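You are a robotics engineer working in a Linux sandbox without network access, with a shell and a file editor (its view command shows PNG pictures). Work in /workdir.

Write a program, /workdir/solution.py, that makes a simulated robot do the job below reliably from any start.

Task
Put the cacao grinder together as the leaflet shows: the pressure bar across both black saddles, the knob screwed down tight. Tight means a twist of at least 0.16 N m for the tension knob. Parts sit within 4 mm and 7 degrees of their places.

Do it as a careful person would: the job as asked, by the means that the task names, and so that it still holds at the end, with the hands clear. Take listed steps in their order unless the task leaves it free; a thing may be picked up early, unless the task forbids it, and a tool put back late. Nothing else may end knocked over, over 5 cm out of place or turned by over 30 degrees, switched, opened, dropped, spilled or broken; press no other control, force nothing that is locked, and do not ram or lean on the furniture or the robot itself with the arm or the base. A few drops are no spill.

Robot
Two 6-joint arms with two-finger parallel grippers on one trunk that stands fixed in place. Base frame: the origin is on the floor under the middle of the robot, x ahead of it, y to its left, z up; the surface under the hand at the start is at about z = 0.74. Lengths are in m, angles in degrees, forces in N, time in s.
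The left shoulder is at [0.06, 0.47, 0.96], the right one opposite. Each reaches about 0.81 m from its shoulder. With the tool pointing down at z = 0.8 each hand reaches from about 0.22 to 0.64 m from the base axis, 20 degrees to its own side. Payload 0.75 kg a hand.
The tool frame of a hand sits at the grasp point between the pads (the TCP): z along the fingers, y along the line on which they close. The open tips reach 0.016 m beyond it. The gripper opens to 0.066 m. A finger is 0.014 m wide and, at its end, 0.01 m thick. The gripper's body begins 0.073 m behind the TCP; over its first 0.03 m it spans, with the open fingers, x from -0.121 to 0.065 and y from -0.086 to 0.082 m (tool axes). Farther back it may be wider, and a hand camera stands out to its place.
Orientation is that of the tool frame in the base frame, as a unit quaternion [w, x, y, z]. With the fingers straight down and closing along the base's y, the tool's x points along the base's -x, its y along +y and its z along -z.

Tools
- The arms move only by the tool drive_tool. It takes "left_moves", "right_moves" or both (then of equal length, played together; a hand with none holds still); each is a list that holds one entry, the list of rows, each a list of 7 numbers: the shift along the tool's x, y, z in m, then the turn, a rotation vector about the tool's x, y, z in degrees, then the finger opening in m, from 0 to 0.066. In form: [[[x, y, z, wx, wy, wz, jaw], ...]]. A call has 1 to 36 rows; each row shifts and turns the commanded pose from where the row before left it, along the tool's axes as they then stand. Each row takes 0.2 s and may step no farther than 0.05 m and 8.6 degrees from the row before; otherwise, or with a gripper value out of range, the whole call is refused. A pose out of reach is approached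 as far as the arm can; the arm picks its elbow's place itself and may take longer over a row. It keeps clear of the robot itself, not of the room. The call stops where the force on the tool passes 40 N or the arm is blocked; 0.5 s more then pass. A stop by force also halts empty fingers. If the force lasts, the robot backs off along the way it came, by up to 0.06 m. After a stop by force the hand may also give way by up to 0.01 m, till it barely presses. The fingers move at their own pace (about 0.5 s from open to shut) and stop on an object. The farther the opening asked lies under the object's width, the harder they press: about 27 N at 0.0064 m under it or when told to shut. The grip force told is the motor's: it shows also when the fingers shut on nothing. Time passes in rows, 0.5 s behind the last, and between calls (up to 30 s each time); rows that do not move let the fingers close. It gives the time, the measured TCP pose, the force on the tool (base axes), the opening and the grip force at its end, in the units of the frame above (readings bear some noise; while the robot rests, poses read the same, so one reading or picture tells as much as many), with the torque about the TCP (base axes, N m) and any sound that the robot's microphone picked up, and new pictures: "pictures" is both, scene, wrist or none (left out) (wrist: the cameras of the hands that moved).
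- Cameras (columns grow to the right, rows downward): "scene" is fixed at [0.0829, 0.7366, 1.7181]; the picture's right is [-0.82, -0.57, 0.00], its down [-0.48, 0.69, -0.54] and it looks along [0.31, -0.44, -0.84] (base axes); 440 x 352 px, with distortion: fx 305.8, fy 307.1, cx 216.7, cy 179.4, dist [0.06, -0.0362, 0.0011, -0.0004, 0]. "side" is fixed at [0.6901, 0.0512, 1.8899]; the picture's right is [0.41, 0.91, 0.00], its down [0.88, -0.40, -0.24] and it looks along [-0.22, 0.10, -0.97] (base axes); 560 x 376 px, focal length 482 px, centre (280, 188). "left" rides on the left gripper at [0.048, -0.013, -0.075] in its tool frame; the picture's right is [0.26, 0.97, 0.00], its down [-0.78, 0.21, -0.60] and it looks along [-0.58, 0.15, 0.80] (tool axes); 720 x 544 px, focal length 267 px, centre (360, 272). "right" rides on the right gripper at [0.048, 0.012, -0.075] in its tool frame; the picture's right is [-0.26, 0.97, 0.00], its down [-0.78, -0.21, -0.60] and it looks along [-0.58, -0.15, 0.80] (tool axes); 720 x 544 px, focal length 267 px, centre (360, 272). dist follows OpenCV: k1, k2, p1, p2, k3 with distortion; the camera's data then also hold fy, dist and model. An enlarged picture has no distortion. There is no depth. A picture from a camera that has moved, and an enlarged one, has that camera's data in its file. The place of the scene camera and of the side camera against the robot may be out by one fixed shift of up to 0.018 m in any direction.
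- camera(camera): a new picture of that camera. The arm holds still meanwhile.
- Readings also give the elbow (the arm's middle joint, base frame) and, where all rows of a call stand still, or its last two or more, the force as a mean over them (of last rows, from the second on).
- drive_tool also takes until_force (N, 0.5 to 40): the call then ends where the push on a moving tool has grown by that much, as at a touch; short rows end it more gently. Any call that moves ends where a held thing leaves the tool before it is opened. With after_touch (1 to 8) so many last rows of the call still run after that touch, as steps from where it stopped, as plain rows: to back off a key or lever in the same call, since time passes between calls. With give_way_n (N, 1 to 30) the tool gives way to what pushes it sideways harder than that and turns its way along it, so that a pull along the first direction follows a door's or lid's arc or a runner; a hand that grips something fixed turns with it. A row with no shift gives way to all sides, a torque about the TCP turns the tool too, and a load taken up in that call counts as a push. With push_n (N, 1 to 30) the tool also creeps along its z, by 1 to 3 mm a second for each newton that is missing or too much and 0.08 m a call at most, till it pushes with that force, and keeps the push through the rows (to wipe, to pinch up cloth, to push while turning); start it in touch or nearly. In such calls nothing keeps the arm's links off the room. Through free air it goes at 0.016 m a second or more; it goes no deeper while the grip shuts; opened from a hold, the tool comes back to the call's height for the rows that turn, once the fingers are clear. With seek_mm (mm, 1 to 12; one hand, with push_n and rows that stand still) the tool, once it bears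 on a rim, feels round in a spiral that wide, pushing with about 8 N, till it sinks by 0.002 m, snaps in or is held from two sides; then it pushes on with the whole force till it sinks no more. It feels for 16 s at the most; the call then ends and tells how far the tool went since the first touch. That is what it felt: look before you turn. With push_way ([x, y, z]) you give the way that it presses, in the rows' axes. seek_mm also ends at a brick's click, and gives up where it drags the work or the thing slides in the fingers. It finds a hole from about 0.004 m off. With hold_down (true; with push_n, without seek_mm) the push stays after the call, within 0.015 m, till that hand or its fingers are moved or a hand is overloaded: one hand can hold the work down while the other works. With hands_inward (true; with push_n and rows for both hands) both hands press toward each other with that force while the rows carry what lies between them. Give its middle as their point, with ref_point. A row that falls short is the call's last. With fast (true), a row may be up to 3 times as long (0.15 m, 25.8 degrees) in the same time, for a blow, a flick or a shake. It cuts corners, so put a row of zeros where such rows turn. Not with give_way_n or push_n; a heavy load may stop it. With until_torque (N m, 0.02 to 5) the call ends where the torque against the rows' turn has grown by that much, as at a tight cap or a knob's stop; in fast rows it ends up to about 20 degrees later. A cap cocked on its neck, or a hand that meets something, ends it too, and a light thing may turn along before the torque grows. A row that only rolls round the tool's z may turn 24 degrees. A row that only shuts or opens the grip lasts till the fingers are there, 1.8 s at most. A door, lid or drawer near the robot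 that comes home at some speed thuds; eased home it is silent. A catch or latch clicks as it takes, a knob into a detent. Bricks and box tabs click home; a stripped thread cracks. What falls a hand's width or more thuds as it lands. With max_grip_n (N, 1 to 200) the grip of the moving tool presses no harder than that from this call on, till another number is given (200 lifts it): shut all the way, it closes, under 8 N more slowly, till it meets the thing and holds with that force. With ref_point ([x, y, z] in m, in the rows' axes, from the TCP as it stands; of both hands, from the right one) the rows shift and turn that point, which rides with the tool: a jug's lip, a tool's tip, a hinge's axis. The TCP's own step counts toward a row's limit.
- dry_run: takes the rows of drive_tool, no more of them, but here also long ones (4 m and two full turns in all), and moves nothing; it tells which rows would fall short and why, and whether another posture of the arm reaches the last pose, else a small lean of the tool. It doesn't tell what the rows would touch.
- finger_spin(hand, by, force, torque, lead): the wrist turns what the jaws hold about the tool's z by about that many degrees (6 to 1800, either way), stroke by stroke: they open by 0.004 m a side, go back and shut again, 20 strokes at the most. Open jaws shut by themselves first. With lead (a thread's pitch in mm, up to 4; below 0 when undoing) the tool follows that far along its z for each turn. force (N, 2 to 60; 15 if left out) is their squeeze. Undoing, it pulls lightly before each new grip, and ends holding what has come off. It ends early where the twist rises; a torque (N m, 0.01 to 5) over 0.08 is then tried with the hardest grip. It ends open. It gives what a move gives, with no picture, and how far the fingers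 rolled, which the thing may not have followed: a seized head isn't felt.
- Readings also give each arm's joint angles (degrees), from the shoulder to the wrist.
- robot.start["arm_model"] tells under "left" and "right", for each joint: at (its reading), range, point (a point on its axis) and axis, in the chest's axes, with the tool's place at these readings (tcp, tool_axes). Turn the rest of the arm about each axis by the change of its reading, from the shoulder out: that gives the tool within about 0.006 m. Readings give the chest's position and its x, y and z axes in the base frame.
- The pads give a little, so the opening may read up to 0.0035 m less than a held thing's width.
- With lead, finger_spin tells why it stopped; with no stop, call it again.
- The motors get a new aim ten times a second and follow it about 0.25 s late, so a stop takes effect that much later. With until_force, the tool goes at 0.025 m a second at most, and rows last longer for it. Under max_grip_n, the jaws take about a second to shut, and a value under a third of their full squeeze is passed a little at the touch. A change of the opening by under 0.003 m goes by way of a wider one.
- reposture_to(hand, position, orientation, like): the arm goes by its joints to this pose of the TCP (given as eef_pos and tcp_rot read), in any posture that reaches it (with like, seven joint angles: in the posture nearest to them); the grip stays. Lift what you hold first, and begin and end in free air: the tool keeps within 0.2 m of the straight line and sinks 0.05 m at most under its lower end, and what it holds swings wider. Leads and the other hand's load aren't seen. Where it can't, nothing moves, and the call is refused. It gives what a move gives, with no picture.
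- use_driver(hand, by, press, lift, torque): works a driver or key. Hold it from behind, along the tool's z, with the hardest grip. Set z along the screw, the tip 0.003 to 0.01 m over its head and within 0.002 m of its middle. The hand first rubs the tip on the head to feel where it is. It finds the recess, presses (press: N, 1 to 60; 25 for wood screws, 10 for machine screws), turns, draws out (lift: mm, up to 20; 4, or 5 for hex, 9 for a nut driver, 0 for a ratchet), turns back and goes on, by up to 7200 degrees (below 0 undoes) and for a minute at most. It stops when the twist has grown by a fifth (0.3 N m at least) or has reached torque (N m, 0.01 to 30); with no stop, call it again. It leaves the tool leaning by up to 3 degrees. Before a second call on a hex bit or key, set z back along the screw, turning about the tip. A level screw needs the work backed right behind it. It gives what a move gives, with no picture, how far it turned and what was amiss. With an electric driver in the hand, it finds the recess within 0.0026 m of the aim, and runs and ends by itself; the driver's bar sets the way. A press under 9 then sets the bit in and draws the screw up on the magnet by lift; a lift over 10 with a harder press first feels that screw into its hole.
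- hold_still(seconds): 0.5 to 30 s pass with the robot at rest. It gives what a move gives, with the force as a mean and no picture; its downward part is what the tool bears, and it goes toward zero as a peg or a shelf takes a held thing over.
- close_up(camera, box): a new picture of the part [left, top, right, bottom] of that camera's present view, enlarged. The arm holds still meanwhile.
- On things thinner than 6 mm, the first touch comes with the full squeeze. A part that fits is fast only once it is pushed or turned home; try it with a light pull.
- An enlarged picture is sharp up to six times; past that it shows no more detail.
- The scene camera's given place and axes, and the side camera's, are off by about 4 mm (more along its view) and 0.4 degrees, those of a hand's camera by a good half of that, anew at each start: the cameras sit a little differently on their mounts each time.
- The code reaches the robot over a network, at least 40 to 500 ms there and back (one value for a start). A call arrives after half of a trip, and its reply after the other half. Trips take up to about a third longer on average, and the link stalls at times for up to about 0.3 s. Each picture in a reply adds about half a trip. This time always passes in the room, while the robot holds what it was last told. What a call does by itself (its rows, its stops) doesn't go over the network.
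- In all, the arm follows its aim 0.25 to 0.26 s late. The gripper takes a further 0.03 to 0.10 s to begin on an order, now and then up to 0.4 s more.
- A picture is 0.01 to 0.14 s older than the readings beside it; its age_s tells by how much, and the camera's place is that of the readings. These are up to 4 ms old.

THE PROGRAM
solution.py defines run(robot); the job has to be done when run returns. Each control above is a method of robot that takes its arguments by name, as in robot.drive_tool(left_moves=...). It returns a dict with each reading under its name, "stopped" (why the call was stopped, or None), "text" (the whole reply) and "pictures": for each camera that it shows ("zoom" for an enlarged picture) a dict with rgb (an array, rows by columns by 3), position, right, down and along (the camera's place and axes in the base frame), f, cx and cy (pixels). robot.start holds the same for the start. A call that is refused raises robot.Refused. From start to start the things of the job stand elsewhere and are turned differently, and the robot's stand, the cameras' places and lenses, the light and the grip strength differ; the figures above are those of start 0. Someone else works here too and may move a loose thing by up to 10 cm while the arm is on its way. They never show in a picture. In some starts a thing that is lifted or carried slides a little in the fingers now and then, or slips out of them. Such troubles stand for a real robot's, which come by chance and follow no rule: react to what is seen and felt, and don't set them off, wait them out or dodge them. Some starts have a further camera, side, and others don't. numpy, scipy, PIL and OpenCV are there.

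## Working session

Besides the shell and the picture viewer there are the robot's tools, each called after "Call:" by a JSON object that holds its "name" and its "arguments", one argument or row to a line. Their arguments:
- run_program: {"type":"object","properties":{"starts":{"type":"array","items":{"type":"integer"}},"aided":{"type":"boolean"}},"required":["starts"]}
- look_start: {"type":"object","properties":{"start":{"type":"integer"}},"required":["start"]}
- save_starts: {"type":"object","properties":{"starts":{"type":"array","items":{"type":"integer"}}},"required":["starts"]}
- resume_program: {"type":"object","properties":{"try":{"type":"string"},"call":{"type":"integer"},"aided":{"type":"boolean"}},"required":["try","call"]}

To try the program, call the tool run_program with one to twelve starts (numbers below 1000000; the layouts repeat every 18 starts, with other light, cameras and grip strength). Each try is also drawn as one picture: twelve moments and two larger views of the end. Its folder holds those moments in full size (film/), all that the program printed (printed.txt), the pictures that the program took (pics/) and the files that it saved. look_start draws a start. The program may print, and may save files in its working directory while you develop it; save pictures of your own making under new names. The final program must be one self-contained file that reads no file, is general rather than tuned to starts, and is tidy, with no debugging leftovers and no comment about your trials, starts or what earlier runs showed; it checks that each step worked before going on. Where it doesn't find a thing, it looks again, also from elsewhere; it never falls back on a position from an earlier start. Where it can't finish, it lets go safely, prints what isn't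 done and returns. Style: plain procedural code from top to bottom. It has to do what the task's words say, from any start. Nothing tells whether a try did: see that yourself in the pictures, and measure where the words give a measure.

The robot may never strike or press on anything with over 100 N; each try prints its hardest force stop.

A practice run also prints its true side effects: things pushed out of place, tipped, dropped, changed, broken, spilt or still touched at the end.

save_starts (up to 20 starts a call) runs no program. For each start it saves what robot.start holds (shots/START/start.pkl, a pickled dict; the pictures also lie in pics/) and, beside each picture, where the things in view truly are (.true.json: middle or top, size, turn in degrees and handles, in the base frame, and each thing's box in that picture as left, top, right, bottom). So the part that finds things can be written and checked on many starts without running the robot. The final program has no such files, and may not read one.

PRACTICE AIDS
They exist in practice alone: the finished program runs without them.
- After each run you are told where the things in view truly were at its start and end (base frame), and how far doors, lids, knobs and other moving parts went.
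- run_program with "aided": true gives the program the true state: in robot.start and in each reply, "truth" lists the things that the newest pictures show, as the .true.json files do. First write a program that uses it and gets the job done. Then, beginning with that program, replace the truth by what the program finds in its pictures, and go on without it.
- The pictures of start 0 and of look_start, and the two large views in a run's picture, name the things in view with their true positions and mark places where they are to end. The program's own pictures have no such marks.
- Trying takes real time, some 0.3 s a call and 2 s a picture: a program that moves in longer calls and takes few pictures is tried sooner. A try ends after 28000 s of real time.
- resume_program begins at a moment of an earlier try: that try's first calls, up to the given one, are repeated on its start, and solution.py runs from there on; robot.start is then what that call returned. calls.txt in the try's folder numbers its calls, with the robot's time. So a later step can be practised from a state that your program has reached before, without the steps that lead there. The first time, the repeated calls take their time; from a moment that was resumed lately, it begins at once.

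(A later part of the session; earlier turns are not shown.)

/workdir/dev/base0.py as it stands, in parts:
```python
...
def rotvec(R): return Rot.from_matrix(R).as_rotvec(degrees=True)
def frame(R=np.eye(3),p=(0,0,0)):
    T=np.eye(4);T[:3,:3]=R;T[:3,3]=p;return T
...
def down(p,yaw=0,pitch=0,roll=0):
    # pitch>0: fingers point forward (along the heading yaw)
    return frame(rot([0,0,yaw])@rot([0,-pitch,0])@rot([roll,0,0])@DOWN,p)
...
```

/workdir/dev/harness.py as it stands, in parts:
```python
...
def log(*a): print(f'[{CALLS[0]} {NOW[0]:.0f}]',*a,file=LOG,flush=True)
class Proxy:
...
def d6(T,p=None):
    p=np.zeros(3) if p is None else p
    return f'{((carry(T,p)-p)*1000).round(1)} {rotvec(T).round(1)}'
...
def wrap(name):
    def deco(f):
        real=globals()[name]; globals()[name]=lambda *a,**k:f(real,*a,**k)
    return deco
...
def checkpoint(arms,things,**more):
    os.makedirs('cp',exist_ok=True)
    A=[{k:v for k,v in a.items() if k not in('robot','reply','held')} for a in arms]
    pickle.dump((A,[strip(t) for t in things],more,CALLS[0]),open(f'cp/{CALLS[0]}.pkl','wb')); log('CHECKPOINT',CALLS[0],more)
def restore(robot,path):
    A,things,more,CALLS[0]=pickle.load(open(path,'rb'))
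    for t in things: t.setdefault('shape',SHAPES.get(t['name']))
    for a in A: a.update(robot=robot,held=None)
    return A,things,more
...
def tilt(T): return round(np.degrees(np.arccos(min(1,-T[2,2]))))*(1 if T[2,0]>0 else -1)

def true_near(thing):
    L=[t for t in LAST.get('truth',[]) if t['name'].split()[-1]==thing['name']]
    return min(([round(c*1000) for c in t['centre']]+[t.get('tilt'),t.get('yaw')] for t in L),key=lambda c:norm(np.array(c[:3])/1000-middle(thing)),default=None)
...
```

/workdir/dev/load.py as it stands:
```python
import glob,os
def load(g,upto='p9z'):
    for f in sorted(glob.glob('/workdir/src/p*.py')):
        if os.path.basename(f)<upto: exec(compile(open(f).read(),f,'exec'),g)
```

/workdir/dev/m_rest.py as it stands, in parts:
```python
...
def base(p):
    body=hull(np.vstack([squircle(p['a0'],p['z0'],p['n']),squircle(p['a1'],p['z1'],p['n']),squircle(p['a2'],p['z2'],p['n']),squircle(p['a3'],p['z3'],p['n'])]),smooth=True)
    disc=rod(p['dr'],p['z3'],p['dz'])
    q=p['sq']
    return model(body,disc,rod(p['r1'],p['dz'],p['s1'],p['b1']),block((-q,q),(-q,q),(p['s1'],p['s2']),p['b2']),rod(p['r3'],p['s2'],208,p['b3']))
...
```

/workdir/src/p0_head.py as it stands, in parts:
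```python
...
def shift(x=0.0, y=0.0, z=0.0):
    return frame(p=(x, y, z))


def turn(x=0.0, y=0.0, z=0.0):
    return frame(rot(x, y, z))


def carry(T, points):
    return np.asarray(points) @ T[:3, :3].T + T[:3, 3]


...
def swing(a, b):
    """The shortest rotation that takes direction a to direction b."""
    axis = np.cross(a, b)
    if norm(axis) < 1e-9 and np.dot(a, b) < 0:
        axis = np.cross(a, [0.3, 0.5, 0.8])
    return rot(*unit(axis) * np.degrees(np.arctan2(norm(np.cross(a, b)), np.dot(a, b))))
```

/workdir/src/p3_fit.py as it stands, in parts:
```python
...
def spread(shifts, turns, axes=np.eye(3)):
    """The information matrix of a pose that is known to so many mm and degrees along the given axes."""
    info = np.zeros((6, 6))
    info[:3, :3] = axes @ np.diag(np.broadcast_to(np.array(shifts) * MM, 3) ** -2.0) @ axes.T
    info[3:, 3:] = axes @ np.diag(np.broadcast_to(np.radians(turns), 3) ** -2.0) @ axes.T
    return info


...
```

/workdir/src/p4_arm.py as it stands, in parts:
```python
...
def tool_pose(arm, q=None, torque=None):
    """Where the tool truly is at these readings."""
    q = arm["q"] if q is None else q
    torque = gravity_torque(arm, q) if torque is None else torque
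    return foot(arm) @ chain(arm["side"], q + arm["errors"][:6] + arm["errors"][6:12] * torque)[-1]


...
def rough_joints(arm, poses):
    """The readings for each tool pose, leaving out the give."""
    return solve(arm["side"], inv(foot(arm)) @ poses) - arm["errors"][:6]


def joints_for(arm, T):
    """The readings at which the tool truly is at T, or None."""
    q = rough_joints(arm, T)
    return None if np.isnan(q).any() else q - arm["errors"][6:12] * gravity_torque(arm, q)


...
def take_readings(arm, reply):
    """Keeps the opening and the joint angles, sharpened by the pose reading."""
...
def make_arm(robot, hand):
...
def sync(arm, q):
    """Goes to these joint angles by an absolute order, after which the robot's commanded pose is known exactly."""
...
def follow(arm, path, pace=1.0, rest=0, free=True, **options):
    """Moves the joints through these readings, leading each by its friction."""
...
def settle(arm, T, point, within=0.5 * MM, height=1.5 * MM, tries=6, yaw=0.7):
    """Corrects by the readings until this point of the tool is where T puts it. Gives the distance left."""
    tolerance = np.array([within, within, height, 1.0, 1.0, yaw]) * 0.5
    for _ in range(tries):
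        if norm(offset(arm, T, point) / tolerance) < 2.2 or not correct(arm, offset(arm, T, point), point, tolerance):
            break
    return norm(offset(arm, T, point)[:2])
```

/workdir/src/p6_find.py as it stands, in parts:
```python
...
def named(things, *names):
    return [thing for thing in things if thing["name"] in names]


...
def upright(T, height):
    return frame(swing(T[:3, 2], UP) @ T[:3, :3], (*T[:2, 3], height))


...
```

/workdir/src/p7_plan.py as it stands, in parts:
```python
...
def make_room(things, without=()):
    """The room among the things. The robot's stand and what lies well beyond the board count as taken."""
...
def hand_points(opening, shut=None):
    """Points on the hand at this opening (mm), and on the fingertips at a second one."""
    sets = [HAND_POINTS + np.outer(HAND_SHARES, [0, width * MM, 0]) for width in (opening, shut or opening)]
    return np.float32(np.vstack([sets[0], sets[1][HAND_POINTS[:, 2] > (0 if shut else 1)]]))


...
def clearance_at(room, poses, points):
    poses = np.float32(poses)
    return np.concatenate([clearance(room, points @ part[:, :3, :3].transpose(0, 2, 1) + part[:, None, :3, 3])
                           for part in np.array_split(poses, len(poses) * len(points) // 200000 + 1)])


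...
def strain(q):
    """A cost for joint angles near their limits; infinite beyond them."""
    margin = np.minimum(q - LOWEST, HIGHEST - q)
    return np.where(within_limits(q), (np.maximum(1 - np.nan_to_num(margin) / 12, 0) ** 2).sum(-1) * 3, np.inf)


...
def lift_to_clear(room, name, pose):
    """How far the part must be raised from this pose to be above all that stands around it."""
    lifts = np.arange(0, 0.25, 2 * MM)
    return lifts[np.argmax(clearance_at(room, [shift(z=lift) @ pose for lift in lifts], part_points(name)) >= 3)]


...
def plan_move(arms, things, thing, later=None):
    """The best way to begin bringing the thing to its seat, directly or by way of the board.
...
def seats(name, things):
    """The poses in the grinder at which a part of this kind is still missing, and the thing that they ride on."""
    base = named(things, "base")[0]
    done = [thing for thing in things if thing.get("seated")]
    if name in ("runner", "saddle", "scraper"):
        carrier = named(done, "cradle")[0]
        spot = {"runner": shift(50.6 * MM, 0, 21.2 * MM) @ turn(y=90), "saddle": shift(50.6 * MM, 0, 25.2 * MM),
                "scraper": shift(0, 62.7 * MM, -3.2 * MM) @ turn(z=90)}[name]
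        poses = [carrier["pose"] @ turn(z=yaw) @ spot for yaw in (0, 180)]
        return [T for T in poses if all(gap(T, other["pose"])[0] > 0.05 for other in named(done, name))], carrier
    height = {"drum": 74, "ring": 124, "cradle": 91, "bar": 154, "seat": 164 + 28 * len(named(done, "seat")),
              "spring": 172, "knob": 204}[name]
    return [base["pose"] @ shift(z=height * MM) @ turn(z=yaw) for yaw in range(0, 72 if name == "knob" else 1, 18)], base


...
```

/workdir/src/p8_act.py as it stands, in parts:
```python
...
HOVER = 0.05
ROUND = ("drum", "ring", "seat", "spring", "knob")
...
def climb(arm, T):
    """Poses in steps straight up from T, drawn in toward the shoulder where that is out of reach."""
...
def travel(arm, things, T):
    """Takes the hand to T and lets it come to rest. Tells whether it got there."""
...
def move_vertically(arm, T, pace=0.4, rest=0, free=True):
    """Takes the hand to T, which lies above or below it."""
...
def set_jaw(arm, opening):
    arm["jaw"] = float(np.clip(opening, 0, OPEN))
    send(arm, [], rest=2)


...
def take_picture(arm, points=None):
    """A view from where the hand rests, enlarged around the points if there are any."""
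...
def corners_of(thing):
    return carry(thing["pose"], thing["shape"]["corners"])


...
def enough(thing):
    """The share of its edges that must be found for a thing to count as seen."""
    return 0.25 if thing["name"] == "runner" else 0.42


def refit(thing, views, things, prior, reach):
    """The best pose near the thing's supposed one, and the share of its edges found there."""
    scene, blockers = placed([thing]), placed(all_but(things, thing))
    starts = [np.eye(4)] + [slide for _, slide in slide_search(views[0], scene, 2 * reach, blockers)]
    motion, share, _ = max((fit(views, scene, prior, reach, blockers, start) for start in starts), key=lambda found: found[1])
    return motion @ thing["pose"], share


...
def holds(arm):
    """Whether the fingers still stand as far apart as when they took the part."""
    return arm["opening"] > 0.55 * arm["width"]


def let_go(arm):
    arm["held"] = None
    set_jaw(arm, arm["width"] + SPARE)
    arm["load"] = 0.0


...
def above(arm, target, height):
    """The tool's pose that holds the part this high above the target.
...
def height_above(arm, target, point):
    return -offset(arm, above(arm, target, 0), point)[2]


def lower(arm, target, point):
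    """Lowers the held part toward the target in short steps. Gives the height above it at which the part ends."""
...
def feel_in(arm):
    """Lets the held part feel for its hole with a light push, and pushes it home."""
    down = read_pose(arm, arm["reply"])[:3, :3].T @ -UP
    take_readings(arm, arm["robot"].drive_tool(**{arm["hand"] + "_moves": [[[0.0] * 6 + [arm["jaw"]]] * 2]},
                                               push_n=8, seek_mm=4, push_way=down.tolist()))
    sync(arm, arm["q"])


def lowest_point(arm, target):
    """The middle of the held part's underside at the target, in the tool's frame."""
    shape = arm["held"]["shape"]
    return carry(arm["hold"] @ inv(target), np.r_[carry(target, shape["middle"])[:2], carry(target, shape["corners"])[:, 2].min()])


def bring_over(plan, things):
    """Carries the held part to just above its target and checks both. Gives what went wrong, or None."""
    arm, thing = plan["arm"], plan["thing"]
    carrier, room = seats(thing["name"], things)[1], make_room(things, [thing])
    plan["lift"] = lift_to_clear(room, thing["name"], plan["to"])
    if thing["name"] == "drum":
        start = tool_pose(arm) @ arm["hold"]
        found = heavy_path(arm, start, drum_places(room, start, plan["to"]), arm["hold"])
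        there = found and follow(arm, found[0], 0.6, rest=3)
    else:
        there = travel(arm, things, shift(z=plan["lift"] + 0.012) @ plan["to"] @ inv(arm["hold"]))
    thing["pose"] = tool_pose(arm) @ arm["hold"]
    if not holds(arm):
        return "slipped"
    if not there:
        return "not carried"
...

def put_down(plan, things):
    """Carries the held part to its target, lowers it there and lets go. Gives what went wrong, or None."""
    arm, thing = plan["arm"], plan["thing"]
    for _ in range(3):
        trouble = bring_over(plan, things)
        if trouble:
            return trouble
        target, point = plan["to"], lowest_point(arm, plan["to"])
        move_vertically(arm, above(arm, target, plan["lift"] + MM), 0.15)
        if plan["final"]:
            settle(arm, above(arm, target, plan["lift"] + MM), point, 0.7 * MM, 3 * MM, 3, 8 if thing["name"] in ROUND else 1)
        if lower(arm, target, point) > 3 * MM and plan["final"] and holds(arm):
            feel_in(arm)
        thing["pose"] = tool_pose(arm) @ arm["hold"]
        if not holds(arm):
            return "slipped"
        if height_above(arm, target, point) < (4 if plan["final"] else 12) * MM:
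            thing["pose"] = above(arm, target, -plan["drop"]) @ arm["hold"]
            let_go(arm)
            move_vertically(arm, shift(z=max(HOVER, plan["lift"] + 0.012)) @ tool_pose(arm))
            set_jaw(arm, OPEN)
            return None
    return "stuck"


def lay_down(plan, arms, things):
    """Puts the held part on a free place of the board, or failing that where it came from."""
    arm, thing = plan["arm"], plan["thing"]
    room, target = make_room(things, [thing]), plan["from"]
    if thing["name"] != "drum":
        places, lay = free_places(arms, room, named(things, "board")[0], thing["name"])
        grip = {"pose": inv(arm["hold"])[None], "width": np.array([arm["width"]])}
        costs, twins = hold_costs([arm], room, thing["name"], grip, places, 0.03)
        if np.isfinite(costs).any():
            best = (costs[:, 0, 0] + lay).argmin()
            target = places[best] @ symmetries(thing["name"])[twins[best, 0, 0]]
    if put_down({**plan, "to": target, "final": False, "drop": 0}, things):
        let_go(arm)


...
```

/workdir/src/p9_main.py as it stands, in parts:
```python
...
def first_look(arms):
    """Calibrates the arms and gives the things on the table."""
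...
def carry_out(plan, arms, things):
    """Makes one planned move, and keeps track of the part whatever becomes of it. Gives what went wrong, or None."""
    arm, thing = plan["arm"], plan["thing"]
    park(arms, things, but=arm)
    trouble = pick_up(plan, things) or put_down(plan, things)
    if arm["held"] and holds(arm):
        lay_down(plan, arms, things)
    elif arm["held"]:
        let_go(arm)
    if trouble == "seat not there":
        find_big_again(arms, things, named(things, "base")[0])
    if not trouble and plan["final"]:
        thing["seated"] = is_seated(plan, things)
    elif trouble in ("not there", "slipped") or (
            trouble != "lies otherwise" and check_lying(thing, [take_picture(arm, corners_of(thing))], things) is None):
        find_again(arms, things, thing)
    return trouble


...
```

```bash
cd /workdir; cat > /workdir/dev/probe_knob2.py <<'E'
import sys; sys.path.insert(0,'/workdir/dev')
from load import load; load(globals()); exec(open('/workdir/dev/harness.py').read())
def T_(n): return [(t['centre'],t['yaw'],t['tilt'],t['foot_top_z']) for t in LAST.get('truth',[]) if n in t['name']]
def roll(arm,by,step=20,rest=0,**o):
    n=int(np.ceil(abs(by)/step)); rows=[[0,0,0,0,0,by/n,arm['jaw']]]*n+[[0,0,0,0,0,0,arm['jaw']]]*rest
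    arm['aim']=arm['aim']-[0,0,0,0,0,by]; arm['command']=arm['command']@turn(z=by)
    r=arm['reply']=arm['robot'].drive_tool(left_moves=[rows],**o); take_readings(arm,r)
    log('roll',round(by),'q6',arm['q'][5].round(1),'lag',(arm['aim']-arm['q']).round(1),'T',r['left_torque'],'F',r['left_wrist_force'],'w',r['left_gripper_width'],r['left_gripper_force'])
    if r['stopped']: sync(arm,arm['q'])
    return not r['stopped']
def run(robot):
    robot=Proxy(robot); arms,things,more=restore(robot,'/workdir/runs/031_start0/cp/106.pkl'); arm=arms[0]; take_readings(arm,robot.start); arm['reply']=robot.start
    thing=named(things,'knob')[0]; base=named(things,'base')[0]
    def H(): return (carry(inv(base['pose'])@tool_pose(arm),np.zeros(3))*1000).round(1)
    span=216; z=208
    for k in range(22):
        q0=arm['q'][5]; ok=roll(arm,span,12,until_torque=0.15); turned=q0-arm['q'][5]; log('H',H())
        set_jaw(arm,0.056); span=288; back=round((168-arm['q'][5]-(q0-turned-arm['q'][5]))//72*72)
        roll(arm,-back,24,rest=2)
        v=take_picture(arm,corners_of(thing)); z-=1.25*turned/360
        thing['pose']=base['pose']@shift(z=z*MM)@inv(base['pose'])@frame(p=base['pose'][:3,3])@frame(upright(tool_pose(arm)@more['hold'],0)[:3,:3])
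        pose,share=refit(thing,[v],things,spread(2,(3,3,20)),3*MM)
        log('TRUE',k,T_('knob'),'z',round(z,1),'seen',d6(inv(base['pose'])@pose))
        if not ok: break
        T=frame(DOWN,(0,0,0)); T=thing['pose']@shift(z=0.027)@frame(DOWN); T=frame(swing(tool_pose(arm)[:3,2],-UP)@tool_pose(arm)[:3,:3],T[:3,3]); settle(arm,T,PAD,1*MM,1.5*MM,2,5)
        set_jaw(arm,0)
    checkpoint(arms,things,**more)
E
cp /workdir/dev/probe_knob2.py /workdir/solution.py
```

```text
(no output)
```

Call:
{"name": "resume_program", "arguments": {
  "try": "031_start0",
  "call": 106,
  "aided": true
}}

```text
start 0: the program crashed; ended at 300 s after 49 calls; force stops 0; side effects: none; picture: runs/032_start0/film.png
truly, at the start (base frame, m): grinder base middle [0.525, 0.322, 0.858], turned 86.0 degrees; grinder drum middle [0.568, 0.579, 0.79], turned -157.0 degrees; thrust ring middle [0.293, 0.5, 0.758], turned -142.0 degrees; runner cradle middle [0.544, 0.112, 0.783], turned -90.0 degrees; stone runner middle [0.398, 0.536, 0.78], turned 98.0 degrees; runner saddle middle [0.405, -0.085, 0.766], turned 89.0 degrees; drum scraper middle [0.639, -0.08, 0.758], turned -67.0 degrees; spring seat middle [0.296, 0.56, 0.758], turned 144.0 degrees; stone runner middle [0.385, 0.742, 0.78], turned -11.0 degrees; runner saddle middle [0.511, -0.14, 0.759], turned 49.0 degrees; drum scraper middle [0.472, -0.033, 0.759], turned -125.0 degrees; spring seat middle [0.362, -0.011, 0.758], turned 106.0 degrees; pressure bar middle [0.333, 0.17, 0.759], turned -117.0 degrees; pressure spring middle [0.303, 0.394, 0.764], turned -92.0 degrees; tension knob middle [0.294, 0.349, 0.766], turned -111.0 degrees; scraper holder middle [0.554, -0.033, 0.774], turned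 -90.0 degrees
truly, at the end (base frame, m): grinder base middle [0.525, 0.322, 0.858], turned 86.0 degrees; grinder drum middle [0.568, 0.579, 0.79], turned -157.0 degrees; thrust ring middle [0.293, 0.5, 0.758], turned -142.0 degrees; runner cradle middle [0.544, 0.112, 0.783], turned -90.0 degrees; stone runner middle [0.398, 0.536, 0.78], turned 98.0 degrees; runner saddle middle [0.405, -0.085, 0.766], turned 89.0 degrees; drum scraper middle [0.639, -0.08, 0.758], turned -67.0 degrees; spring seat middle [0.296, 0.56, 0.758], turned 144.0 degrees; stone runner middle [0.385, 0.742, 0.78], turned -11.0 degrees; runner saddle middle [0.511, -0.14, 0.759], turned 49.0 degrees; drum scraper middle [0.472, -0.033, 0.759], turned -125.0 degrees; spring seat middle [0.362, -0.011, 0.758], turned 106.0 degrees; pressure bar middle [0.333, 0.17, 0.759], turned -117.0 degrees; pressure spring middle [0.303, 0.394, 0.764], turned -92.0 degrees; tension knob middle [0.525, 0.322, 0.967], turned 102.0 degrees; green cutting board middle [0.47, 0.327, 0.747], turned -90.0 degrees
Traceback (most recent call last):
  File "solution.py", line 19, in run
    roll(arm,-back,24,rest=2)
    ~~~~^^^^^^^^^^^^^^^^^^^^^
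  File "solution.py", line 5, in roll
    n=int(np.ceil(abs(by)/step)); rows=[[0,0,0,0,0,by/n,arm['jaw']]]*n+[[0,0,0,0,0,0,arm['jaw']]]*rest
                                                   ~~^~
ZeroDivisionError: division by zero
```

```bash
cd /workdir; for d in runs/032*; do echo == $d; cat $d/log.txt | grep -v "   vert\|roll -\|jaw 56\|refit" | cut -c1-220; done
```

```text
== runs/032_start0
[107 192] roll 216 q6 -107.5 lag [-0.1 -0.4 -0.  -0.2 -0.1 -0.6] T [-0.2, 0.17, 0.07] F [7.4, -2.9, 12.5] w 0.0367 26.6
[107 192] H [ -0.3   0.1 234.8]
[110 197] TRUE 0 [([0.525, 0.322, 0.973], 32.0, 0, [0.961, 0.986])] z 207.3 seen [ -0.5  -0.2 207.5] [-0.8  0.8 -0.3]
[112 200]   settle [-0.4  2.2 -1.1] -> [-0.1 -1.1 -1.3] [ 0.  -0.3 -0.3] 2
[113 202]   jaw 0 36.5 27.1
[114 208] roll 288 q6 -173.7 lag [ 0.  -1.3 -0.6 -0.1  0.2 -7.1] T [-0.35, 0.05, 0.2] F [-6.2, 2.6, -3.9] w 0.0365 27.3
[114 208] H [ -0.5  -0.2 232.5]
[117 214] TRUE 1 [([0.525, 0.322, 0.972], 112.0, 0, [0.96, 0.985])] z 206.3 seen [ -1.   -0.  206.6] [-0.1  1.2  7.4]
[117 214]   settle [-0.5 -0.8 -0.3] -> [-0.5 -0.8 -0.3] [ 0.2 -0.2  0. ] 0
[118 216]   jaw 0 36.7 27.0
[119 221] roll 288 q6 -173.7 lag [-0.  -1.3 -0.4  0.   0.1 -7.1] T [-0.44, -0.15, 0.19] F [-6.2, 2.4, -3.0] w 0.0367 27.3
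[119 221] H [ -0.6  -0.1 232.5]
[122 227] TRUE 2 [([0.525, 0.322, 0.971], -174.0, 0, [0.959, 0.984])] z 205.3 seen [ -1.1  -0.3 205.3] [-0.1  1.2  9.5]
[124 231]   settle [-0.8 -0.7 -0.3] -> [0.2 0.5 0.4] [ 0.1 -0.2 10. ] 2
[125 233]   jaw 0 36.7 27.3
[126 239] roll 288 q6 -165.0 lag [-0.  -1.2 -0.7  0.1  0.3 -6. ] T [-0.36, 0.04, 0.06] F [3.8, 0.5, 0.7] w 0.0367 27.3
[126 239] H [ -0.2   0.8 231.5]
[129 244] TRUE 3 [([0.525, 0.322, 0.97], -102.0, 0, [0.958, 0.983])] z 204.3 seen [ -0.8  -0.2 204.3] [-0.2  1.3 10.1]
[131 247]   settle [-1.4 -0.8  0.9] -> [0.8 1.7 1.6] [ 0.1 -0.3  9. ] 2
[132 249]   jaw 0 35.6 26.8
[133 255] roll 288 q6 -156.0 lag [-0.2 -1.2 -0.6 -0.3 -0.1 -6.1] T [-0.18, 0.06, 0.07] F [0.0, -1.0, -0.4] w 0.0354 26.6
[133 255] H [ -0.4   1.1 232.2]
[136 260] TRUE 4 [([0.525, 0.322, 0.969], -30.0, 0, [0.957, 0.982])] z 203.3 seen [ -0.8  -0.5 203.6] [-0.9  1.4  9.3]
[137 262]   settle [0.7 1.  2.8] -> [0.  0.3 0. ] [ 0.2 -0.1 -0. ] 1
[138 264]   jaw 0 35.4 27.8
[139 270] roll 288 q6 -156.1 lag [ 0.  -0.5 -0.4  0.1 -0.2 -6.2] T [-0.21, -0.37, 0.03] F [-6.9, 2.5, 3.5] w 0.0352 26.9
[139 270] H [ -0.1   0.5 228.2]
[142 276] TRUE 5 [([0.525, 0.322, 0.968], 41.0, 0, [0.956, 0.981])] z 202.3 seen [ -0.9  -0.6 202.5] [-0.6  1.2  8.5]
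[144 279]   settle [ 0.3 -1.1 -1.8] -> [ 0.2  0.4 -0.3] [0.3 0.1 0.4] 2
[145 280]   jaw 0 35.4 26.3
[146 287] roll 288 q6 -156.3 lag [-0.2 -2.4 -0.8  0.2  0.2 -6.3] T [-0.15, 0.38, 0.17] F [12.6, -4.2, 0.1] w 0.0353 26.6
[146 287] H [ -0.4   0.7 228.8]
[149 292] TRUE 6 [([0.525, 0.322, 0.967], 112.0, 0, [0.955, 0.98])] z 201.3 seen [ -0.7  -0.4 201.3] [-0.6  1.4  8. ]
[151 295]   settle [-1.1 -0.1  2.9] -> [ 0.1 -0.4 -1.8] [0.4 0.4 9.5] 2
[152 296]   jaw 0 35.9 26.8
[153 298] STOPPED drive_tool stopped in row 3 (left hand): the torque grew by the amount asked; the commanded pose is now the measured one
[153 298] roll 288 q6 127.2 lag [  -0.    -0.5   -0.3   -0.2   -0.  -280.2] T [-0.22, -0.07, -0.26] F [-4.5, 2.2, -0.7] w 0.0351 25.9
[154 299] H [ -0.8  -0.2 226.3]
```

```bash
cd /workdir; tail -14 runs/032_start0/calls.txt; cat > /workdir/dev/probe_knob3.py <<'E'
import sys; sys.path.insert(0,'/workdir/dev')
from load import load; load(globals()); exec(open('/workdir/dev/harness.py').read())
def T_(n): return [(t['centre'][2],t['yaw']) for t in LAST.get('truth',[]) if n in t['name']]
def run(robot):
    robot=Proxy(robot); q0=robot.start['left_joint angles'][6]; c=0
    for by in [-4]*6+[4]*40:
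        r=robot.drive_tool(left_moves=[[[0,0,0,0,0,by,0]]+[[0]*7]*2]); c+=by
        robot.close_up(camera='left',box=[200,100,500,330])
        log(c,'q',round(q0-r['left_joint angles'][6],1),'Tz',r['left_torque'][2],'w',r['left_gripper_width'],r['left_gripper_force'],T_('knob'),T_('base'))
E
cp /workdir/dev/probe_knob3.py /workdir/solution.py
```

```text
142 276.1 s close_up
143 277.6 s drive_tool
144 278.9 s drive_tool
145 280.4 s drive_tool
146 286.6 s drive_tool
147 288.0 s drive_tool
148 291.7 s drive_tool
149 292.0 s close_up
150 293.6 s drive_tool
151 294.9 s drive_tool
152 296.3 s drive_tool
153 297.7 s drive_tool
154 298.8 s reposture_to
155 300.2 s drive_tool
```

Call:
{"name": "resume_program", "arguments": {
  "try": "032_start0",
  "call": 152,
  "aided": true
}}

```text
start 0: the program ran to its end; ended at 386 s after 92 calls; force stops 0; side effects: mill knob is still touched; picture: runs/033_start0/film.png
truly, at the start (base frame, m): grinder base middle [0.525, 0.322, 0.858], turned 86.0 degrees; grinder drum middle [0.568, 0.579, 0.79], turned -157.0 degrees; thrust ring middle [0.293, 0.5, 0.758], turned -142.0 degrees; runner cradle middle [0.544, 0.112, 0.783], turned -90.0 degrees; stone runner middle [0.398, 0.536, 0.78], turned 98.0 degrees; runner saddle middle [0.405, -0.085, 0.766], turned 89.0 degrees; drum scraper middle [0.639, -0.08, 0.758], turned -67.0 degrees; spring seat middle [0.296, 0.56, 0.758], turned 144.0 degrees; stone runner middle [0.385, 0.742, 0.78], turned -11.0 degrees; runner saddle middle [0.511, -0.14, 0.759], turned 49.0 degrees; drum scraper middle [0.472, -0.033, 0.759], turned -125.0 degrees; spring seat middle [0.362, -0.011, 0.758], turned 106.0 degrees; pressure bar middle [0.333, 0.17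, 0.759], turned -117.0 degrees; pressure spring middle [0.303, 0.394, 0.764], turned -92.0 degrees; tension knob middle [0.294, 0.349, 0.766], turned -111.0 degrees; scraper holder middle [0.554, -0.033, 0.774], turned -90.0 degrees
truly, at the end (base frame, m): grinder base middle [0.525, 0.322, 0.858], turned 86.0 degrees; grinder drum middle [0.568, 0.579, 0.79], turned -157.0 degrees; thrust ring middle [0.293, 0.5, 0.758], turned -142.0 degrees; runner cradle middle [0.544, 0.112, 0.783], turned -90.0 degrees; stone runner middle [0.398, 0.536, 0.78], turned 98.0 degrees; runner saddle middle [0.405, -0.085, 0.766], turned 89.0 degrees; drum scraper middle [0.639, -0.08, 0.758], turned -67.0 degrees; spring seat middle [0.296, 0.56, 0.758], turned 144.0 degrees; stone runner middle [0.385, 0.742, 0.78], turned -11.0 degrees; runner saddle middle [0.511, -0.14, 0.759], turned 49.0 degrees; drum scraper middle [0.472, -0.033, 0.759], turned -125.0 degrees; spring seat middle [0.362, -0.011, 0.758], turned 106.0 degrees; pressure bar middle [0.333, 0.17, 0.759], turned -117.0 degrees; pressure spring middle [0.303, 0.394, 0.764], turned -92.0 degrees; tension knob middle [0.525, 0.322, 0.967], turned 89.0 degrees; green cutting board middle [0.47, 0.327, 0.747], turned -90.0 degrees
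```

```bash
cd /workdir; for d in runs/033*; do echo == $d; cat $d/log.txt | cut -c1-220; done
```

```text
== runs/033_start0
[2 297] -4 q -3.6 Tz -0.11 w 0.0357 26.6 [(0.967, 117.0)] [(0.858, 86.0)]
[4 299] -8 q -7.8 Tz -0.1 w 0.0357 26.6 [(0.967, 121.0)] [(0.858, 86.0)]
[6 301] -12 q -11.7 Tz -0.07 w 0.0357 27.1 [(0.968, 125.0)] [(0.858, 86.0)]
[8 303] -16 q -15.7 Tz -0.08 w 0.0357 27.3 [(0.968, 129.0)] [(0.858, 86.0)]
[10 305] -20 q -19.7 Tz -0.05 w 0.0357 27.4 [(0.968, 133.0)] [(0.858, 86.0)]
[12 307] -24 q -23.6 Tz -0.11 w 0.0357 26.9 [(0.968, 137.0)] [(0.858, 86.0)]
[14 309] -20 q -20.7 Tz 0.08 w 0.0357 26.7 [(0.968, 134.0)] [(0.858, 86.0)]
[16 311] -16 q -16.4 Tz 0.09 w 0.0357 26.8 [(0.968, 130.0)] [(0.858, 86.0)]
[18 313] -12 q -12.9 Tz 0.12 w 0.0357 27.0 [(0.968, 126.0)] [(0.858, 86.0)]
[20 314] -8 q -8.6 Tz 0.09 w 0.0357 27.3 [(0.967, 122.0)] [(0.858, 86.0)]
[22 316] -4 q -4.7 Tz 0.08 w 0.0357 27.3 [(0.967, 118.0)] [(0.858, 86.0)]
[24 318] 0 q -1.0 Tz 0.15 w 0.0357 27.1 [(0.967, 114.0)] [(0.858, 86.0)]
[26 320] 4 q 3.0 Tz 0.16 w 0.0357 26.7 [(0.967, 110.0)] [(0.858, 86.0)]
[28 322] 8 q 6.9 Tz 0.19 w 0.0358 27.3 [(0.967, 107.0)] [(0.858, 86.0)]
[30 324] 12 q 10.8 Tz 0.27 w 0.0358 27.3 [(0.967, 104.0)] [(0.858, 86.0)]
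[32 326] 16 q 14.6 Tz 0.3 w 0.0354 27.0 [(0.967, 100.0)] [(0.858, 86.0)]
[34 328] 20 q 18.6 Tz 0.36 w 0.0351 27.4 [(0.967, 97.0)] [(0.858, 86.0)]
[36 330] 24 q 22.3 Tz 0.36 w 0.0351 27.2 [(0.967, 94.0)] [(0.858, 86.0)]
[38 332] 28 q 26.4 Tz 0.38 w 0.0351 27.2 [(0.967, 90.0)] [(0.858, 86.0)]
[40 334] 32 q 29.0 Tz 0.71 w 0.0349 27.0 [(0.967, 90.0)] [(0.858, 86.0)]
[42 336] 36 q 31.8 Tz 1.0 w 0.0353 27.2 [(0.967, 90.0)] [(0.858, 86.0)]
[44 338] 40 q 36.5 Tz 0.87 w 0.036 27.1 [(0.967, 90.0)] [(0.858, 86.0)]
[46 340] 44 q 40.6 Tz 0.78 w 0.0365 26.9 [(0.967, 90.0)] [(0.858, 86.0)]
[48 342] 48 q 45.1 Tz 0.7 w 0.0369 26.6 [(0.967, 90.0)] [(0.858, 86.0)]
[50 344] 52 q 49.2 Tz 0.64 w 0.0369 26.7 [(0.967, 90.0)] [(0.858, 86.0)]
[52 346] 56 q 53.8 Tz 0.55 w 0.0362 28.0 [(0.967, 90.0)] [(0.858, 86.0)]
[54 348] 60 q 58.0 Tz 0.49 w 0.036 26.7 [(0.967, 90.0)] [(0.858, 86.0)]
[56 350] 64 q 62.3 Tz 0.38 w 0.035 26.7 [(0.967, 90.0)] [(0.858, 86.0)]
[58 352] 68 q 65.2 Tz 0.68 w 0.0351 26.8 [(0.967, 90.0)] [(0.858, 86.0)]
[60 354] 72 q 68.4 Tz 0.96 w 0.0353 27.6 [(0.967, 89.0)] [(0.858, 86.0)]
[62 356] 76 q 72.5 Tz 0.85 w 0.0362 26.7 [(0.967, 89.0)] [(0.858, 86.0)]
[64 358] 80 q 76.8 Tz 0.81 w 0.0366 26.8 [(0.967, 89.0)] [(0.858, 86.0)]
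[66 360] 84 q 81.0 Tz 0.74 w 0.0368 26.9 [(0.967, 89.0)] [(0.858, 86.0)]
[68 362] 88 q 85.1 Tz 0.64 w 0.0368 26.7 [(0.967, 89.0)] [(0.858, 86.0)]
[70 364] 92 q 89.7 Tz 0.53 w 0.0364 26.6 [(0.967, 89.0)] [(0.858, 86.0)]
[72 366] 96 q 93.8 Tz 0.44 w 0.0361 27.3 [(0.967, 89.0)] [(0.858, 86.0)]
[74 368] 100 q 98.5 Tz 0.36 w 0.0354 27.5 [(0.967, 89.0)] [(0.858, 86.0)]
[76 370] 104 q 101.2 Tz 0.69 w 0.0352 27.2 [(0.967, 89.0)] [(0.858, 86.0)]
[78 371] 108 q 104.0 Tz 0.96 w 0.0351 27.6 [(0.967, 89.0)] [(0.858, 86.0)]
[80 373] 112 q 108.3 Tz 0.87 w 0.0359 26.8 [(0.967, 89.0)] [(0.858, 86.0)]
[82 375] 116 q 112.8 Tz 0.79 w 0.0366 26.9 [(0.967, 89.0)] [(0.858, 86.0)]
[84 377] 120 q 116.8 Tz 0.73 w 0.0363 26.8 [(0.967, 89.0)] [(0.858, 86.0)]
[86 379] 124 q 121.5 Tz 0.59 w 0.0363 27.1 [(0.967, 89.0)] [(0.858, 86.0)]
[88 381] 128 q 125.4 Tz 0.55 w 0.0364 27.1 [(0.967, 89.0)] [(0.858, 86.0)]
[90 383] 132 q 129.9 Tz 0.44 w 0.036 26.9 [(0.967, 89.0)] [(0.858, 86.0)]
[92 385] 136 q 134.2 Tz 0.33 w 0.0354 27.0 [(0.967, 89.0)] [(0.858, 86.0)]
```

```bash
cd /workdir
python - <<'E'
p='src/p8_act.py'; s=open(p).read()
old=s[s.index('def put_down(plan, things):'):s.index('def lay_down(')]
new='''def put_down(plan, things):
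    """Carries the held part to its target and lowers it there. Gives what went wrong, or None."""
    arm, thing = plan["arm"], plan["thing"]
    for _ in range(3):
        trouble = bring_over(plan, things)
        if trouble:
            return trouble
        target, point = plan["to"], lowest_point(arm, plan["to"])
        move_vertically(arm, above(arm, target, plan["lift"] + MM), 0.15)
        if plan["final"]:
            settle(arm, above(arm, target, plan["lift"] + MM), point, 0.7 * MM, 3 * MM, 3, 8 if thing["name"] in ROUND else 1)
        if lower(arm, target, point) > 3 * MM and plan["final"] and holds(arm) and thing["name"] != "knob":
            feel_in(arm)
        thing["pose"] = tool_pose(arm) @ arm["hold"]
        if not holds(arm):
            return "slipped"
        if height_above(arm, target, point) < (4 if plan["final"] else 12) * MM:
            thing["pose"] = above(arm, target, -plan["drop"]) @ arm["hold"]
            return None
    return "stuck"


def withdraw(arm, height):
    """Lets go, and lifts the hand away."""
    let_go(arm)
    move_vertically(arm, climb(arm, tool_pose(arm))[:int(height / 0.02 + 1.9)][-1])
    set_jaw(arm, OPEN)


'''
s=s.replace(old,new)
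s=s.replace('''    if put_down({**plan, "to": target, "final": False, "drop": 0}, things):
        let_go(arm)
''','''    put_down({**plan, "to": target, "final": False, "drop": 0}, things)
    withdraw(arm, HOVER)
''')
s=s.replace('''    plan["lift"] = lift_to_clear(room, thing["name"], plan["to"])
    if thing["name"] == "drum":''','''    plan["lift"] = lift_to_clear(room, thing["name"], plan["to"])
    if thing["name"] == "knob" and plan["final"]:
        plan["to"] = plan["to"] @ turn(z=sweep(arm, room, plan["to"], plan["to"] @ inv(arm["hold"]))[0])
    if thing["name"] == "drum":''')
s+='''

# ---------------------------------------------------------------- the knob

PITCH, THREAD_END = 1.25 * MM, 201 * MM
TIGHT = 0.35  # N m above the wrist's friction: twice the least that counts as tight


def screwed(shaft, angle):
    """The motion that follows the shaft's thread by this angle; below 0 it screws down."""
    return shaft @ shift(z=PITCH * angle / 360) @ turn(z=angle) @ inv(shaft)


def sweep(arm, room, shaft, tool):
    """The first and the last angle of the longest stroke that the hand can make round the shaft from this pose."""
    angles = np.arange(360, -361, -6)
    poses = np.array([shaft @ turn(z=angle) @ inv(shaft) @ tool for angle in angles])
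    q = rough_joints(arm, poses)
    good = np.maximum(strain(q), strain(rough_joints(arm, shift(z=0.022) @ poses))) < 2
    good[good] = good.any() and clearance_at(room, poses[good], hand_points(66)) >= 3
    joined = good[:-1] & good[1:] & (np.abs(np.diff(q, axis=0)).max(1) < 15)
    ends = np.flatnonzero(np.diff(np.r_[0, joined, 0])).reshape(-1, 2)
    return angles[ends[np.diff(ends).argmax()]] if len(ends) else (0, 0)


def stroke(arm, shaft, tool, start, end, pace=1.0, **options):
    """Takes the hand along the thread from one angle to another. Tells whether it got through."""
    angles = np.linspace(start, end, int((start - end) / 7.5) + 2)[1:]
    path = [joints_for(arm, screwed(shaft, angle) @ tool) for angle in angles]
    return follow(arm, [q for q in path if q is not None], pace, free=False, **options)


def twist(arm):
    return arm["reply"][arm["hand"] + "_torque"][2]


def turn_knob(arm, shaft, tool, span):
    """Grips the knob and turns it by up to span degrees, in short steps once it resists. Tells whether it is tight."""
    stroke(arm, shaft, tool, 0, -6, 0.4)
    friction = twist(arm)
    set_jaw(arm, 0)
    if not holds(arm) or stroke(arm, shaft, tool, -6, -span, until_torque=0.12):
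        return False
    reached = (rotvec(tool_pose(arm) @ inv(tool))[2] - 10) % 360 - 350
    for angle in np.arange(reached, max(reached - 60, -span), -2.5):
        stroke(arm, shaft, tool, angle, angle - 2.5)
        if twist(arm) - friction > TIGHT:
            return True
    return False


def screw_down(plan, things):
    """Starts the held knob on its thread and screws it down stroke by stroke. Gives what went wrong, or None."""
    arm, knob, base = plan["arm"], plan["thing"], named(things, "base")[0]
    room, tool = make_room(things, [knob]), above(arm, plan["to"], -7 * MM)
    move_vertically(arm, tool, 0.1, free=False)
    first, last = sweep(arm, room, base["pose"], tool)
    stroke(arm, base["pose"], tool, 0, max(last - first + 12, -300), until_torque=0.3)
    grips = [shift(z=0.019) @ turn(y=tilt) @ frame(DOWN) @ shift(z=-0.008) for tilt in (0, 10, -10, 20, -20, 30, -30)]
    tight, height = False, 207.5 * MM
    for _ in range(40):
        yaw = rotvec(upright(inv(base["pose"]) @ tool_pose(arm) @ arm["hold"], 0))[2]
        knob["pose"] = base["pose"] @ shift(z=height) @ turn(z=yaw)
        sweeps = [sweep(arm, room, base["pose"], knob["pose"] @ grip) for grip in grips]
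        best = np.argmax([min(first - last, 140) for first, last in sweeps])
        tool = knob["pose"] @ turn(z=sweeps[best][0]) @ grips[best]
        withdraw(arm, 0.02)
        if not travel(arm, things, shift(z=0.022) @ tool):
            return "no way"
        pose, share = refit(knob, [take_picture(arm, corners_of(knob))], things, spread(2, (3, 3, 20)), 3 * MM)
        if share < enough(knob):
            return "not there"
        knob["pose"], height = pose, (inv(base["pose"]) @ pose)[2, 3]
        if tight:
            return None if height < THREAD_END + 2.5 * MM else "jammed"
        tool = shift(z=pose[2, 3] - (tool @ inv(grips[best]))[2, 3]) @ tool
        move_vertically(arm, tool, 0.15, free=False)
        settle(arm, tool, np.array([0, 0, 0.008]), 1.0 * MM, 2 * MM, 3, 3)
        arm["hold"] = inv(screwed(base["pose"], -6) @ tool) @ pose
        tight = turn_knob(arm, base["pose"], shift(z=-5 * MM * (height > 207.3 * MM)) @ tool, min(-np.diff(sweeps[best])[0], 330))
        height = max((inv(base["pose"]) @ pose)[2, 3] - 0.5 * MM, THREAD_END)
    return "not tight"
'''
open(p,'w').write(s)
p='src/p7_plan.py'; s=open(p).read()
s=s.replace('"knob": 204}','"knob": 208}'); open(p,'w').write(s)
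p='src/p9_main.py'; s=open(p).read()
s=s.replace('''    if arm["held"] and holds(arm):
        lay_down(plan, arms, things)
''','''    if not trouble and plan["final"] and thing["name"] == "knob":
        plan["thing"]["seated"] = not screw_down(plan, things)
        return "screwed"
    if not trouble:
        withdraw(arm, max(HOVER, plan["lift"] + 0.012))
    elif arm["held"] and holds(arm):
        lay_down(plan, arms, things)
''')
open(p,'w').write(s)
p='dev/harness.py'; s=open(p).read()
s+='''
@wrap('stroke')
def _(real,arm,shaft,tool,start,end,*a,**k):
    r=real(arm,shaft,tool,start,end,*a,**k); log('  stroke',round(start),round(end),r,'T',arm['reply'][arm['hand']+'_torque'],'F',arm['reply'][arm['hand']+'_wrist_force'],'q6',round(arm['q'][5]),'at',(carry(inv(shaft)@tool_pose(arm),[0,0,0.008])*1000).round(1),'tilt',tilt(tool)); return r
@wrap('turn_knob')
def _(real,arm,shaft,tool,span):
    log(' knob truly',true_near({'name':'knob','shape':SHAPES['knob'],'pose':tool}),[t['foot_top_z'] for t in LAST.get('truth',[]) if 'knob' in t['name']]); r=real(arm,shaft,tool,span); log(' tight',r); return r
@wrap('screw_down')
def _(real,p,things):
    r=real(p,things); log('SCREW',r,d6(inv(named(things,'base')[0]['pose'])@p['thing']['pose'])); return r
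'''
open(p,'w').write(s)
E
grep -n "def upright" -A6 src/*.py; cat > dev/probe_knob.py <<'E'
import sys; sys.path.insert(0,'/workdir/dev')
from load import load; load(globals()); exec(open('/workdir/dev/harness.py').read())
def run(robot):
    robot=Proxy(robot); arms=[make_arm(robot,h) for h in('left','right')]; things=first_look(arms)
    checkpoint(arms,things,step=13)
    for k in range(4):
        if carry_out(plan_move(arms,things,named(things,'knob')[0]),arms,things)=='screwed': break
E
cp dev/probe_knob.py solution.py
```

```text
src/p6_find.py:50:def upright(T, height):
src/p6_find.py-51-    return frame(swing(T[:3, 2], UP) @ T[:3, :3], (*T[:2, 3], height))
src/p6_find.py-52-
src/p6_find.py-53-
src/p6_find.py-54-def shows(view, points, things=()):
src/p6_find.py-55-    """Which points lie in the picture with nothing known in front of them."""
src/p6_find.py-56-    flat, eye = points.reshape(-1, 3), view["pose"][:3, 3]
```

Call:
{"name": "run_program", "arguments": {
  "starts": [11,8],
  "aided": true
}}

```text
start 11: the program ran to its end; ended at 617 s after 309 calls; force stops 1, the hardest at 48 N; side effects: none; picture: runs/034_start11/film.png
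truly, at the start (base frame, m): grinder base middle [0.469, 0.088, 0.858], turned -90.0 degrees; grinder drum middle [0.513, 0.416, 0.79], turned -104.0 degrees; thrust ring middle [0.505, 0.24, 0.758], turned 92.0 degrees; runner cradle middle [0.506, -0.127, 0.783], turned -90.0 degrees; stone runner middle [0.341, 0.483, 0.78], turned 24.0 degrees; runner saddle middle [0.411, -0.304, 0.773], turned -146.0 degrees; drum scraper middle [0.591, -0.284, 0.759], turned -31.0 degrees; spring seat middle [0.386, 0.259, 0.758], turned -150.0 degrees; stone runner middle [0.32, 0.197, 0.78], turned 74.0 degrees; runner saddle middle [0.374, -0.051, 0.773], turned -22.0 degrees; drum scraper middle [0.333, -0.295, 0.759], turned -1.0 degrees; spring seat middle [0.263, -0.104, 0.758], turned -135.0 degrees; pressure bar middle [0.316, -0.183, 0.759], turned -90.0 degrees; pressure spring middle [0.603, 0.143, 0.764], turned -118.0 degrees; tension knob middle [0.284, -0.014, 0.766], turned 13.0 degrees; green cutting board middle [0.429, 0.088, 0.747], turned -90.0 degrees
truly, at the end (base frame, m): grinder base middle [0.469, 0.087, 0.858], turned -90.0 degrees; grinder drum middle [0.513, 0.416, 0.79], turned -104.0 degrees; thrust ring middle [0.505, 0.24, 0.758], turned 92.0 degrees; runner cradle middle [0.506, -0.127, 0.783], turned -90.0 degrees; stone runner middle [0.341, 0.483, 0.78], turned 24.0 degrees; runner saddle middle [0.411, -0.304, 0.773], turned -146.0 degrees; drum scraper middle [0.591, -0.284, 0.759], turned -31.0 degrees; spring seat middle [0.386, 0.259, 0.758], turned -150.0 degrees; stone runner middle [0.32, 0.197, 0.78], turned 74.0 degrees; runner saddle middle [0.374, -0.051, 0.773], turned -22.0 degrees; drum scraper middle [0.333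, -0.295, 0.759], turned -1.0 degrees; spring seat middle [0.263, -0.104, 0.758], turned -135.0 degrees; pressure bar middle [0.316, -0.183, 0.759], turned -90.0 degrees; pressure spring middle [0.603, 0.143, 0.764], turned -118.0 degrees; tension knob middle [0.47, 0.087, 0.967], turned -68.0 degrees; green cutting board middle [0.429, 0.087, 0.747], turned -90.0 degrees

start 8: the program ran to its end; ended at 395 s after 200 calls; force stops 0; side effects: none; picture: runs/034_start8/film.png
truly, at the start (base frame, m): grinder base middle [0.515, 0.321, 0.858], turned -92.0 degrees; grinder drum middle [0.57, 0.638, 0.79], turned -96.0 degrees; thrust ring middle [0.583, 0.493, 0.758], turned 163.0 degrees; runner cradle middle [0.543, 0.105, 0.783], turned -92.0 degrees; stone runner middle [0.323, 0.633, 0.78], turned -76.0 degrees; runner saddle middle [0.286, 0.002, 0.773], turned 96.0 degrees; drum scraper middle [0.384, -0.028, 0.759], turned 102.0 degrees; spring seat middle [0.309, 0.379, 0.758], turned 39.0 degrees; stone runner middle [0.415, 0.737, 0.78], turned -97.0 degrees; runner saddle middle [0.467, -0.168, 0.759], turned 167.0 degrees; drum scraper middle [0.62, -0.062, 0.759], turned -163.0 degrees; spring seat middle [0.311, 0.496, 0.758], turned 58.0 degrees; pressure bar middle [0.352, 0.082, 0.759], turned 112.0 degrees; pressure spring middle [0.372, 0.296, 0.764], turned -19.0 degrees; tension knob middle [0.327, 0.203, 0.766], turned -126.0 degrees; scraper holder middle [0.549, -0.04, 0.774], turned -92.0 degrees
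truly, at the end (base frame, m): grinder base middle [0.515, 0.321, 0.858], turned -92.0 degrees; grinder drum middle [0.57, 0.638, 0.79], turned -96.0 degrees; thrust ring middle [0.583, 0.493, 0.758], turned 163.0 degrees; runner cradle middle [0.543, 0.105, 0.783], turned -92.0 degrees; stone runner middle [0.323, 0.633, 0.78], turned -76.0 degrees; runner saddle middle [0.286, 0.002, 0.773], turned 96.0 degrees; drum scraper middle [0.384, -0.028, 0.759], turned 102.0 degrees; spring seat middle [0.309, 0.379, 0.758], turned 39.0 degrees; stone runner middle [0.415, 0.737, 0.78], turned -97.0 degrees; runner saddle middle [0.467, -0.168, 0.759], turned 167.0 degrees; drum scraper middle [0.62, -0.062, 0.759], turned -163.0 degrees; spring seat middle [0.311, 0.496, 0.758], turned 58.0 degrees; pressure bar middle [0.352, 0.082, 0.759], turned 112.0 degrees; pressure spring middle [0.372, 0.296, 0.764], turned -19.0 degrees; tension knob middle [0.515, 0.321, 0.967], turned -118.0 degrees; green cutting board middle [0.475, 0.323, 0.747], turned -92.0 degrees
```

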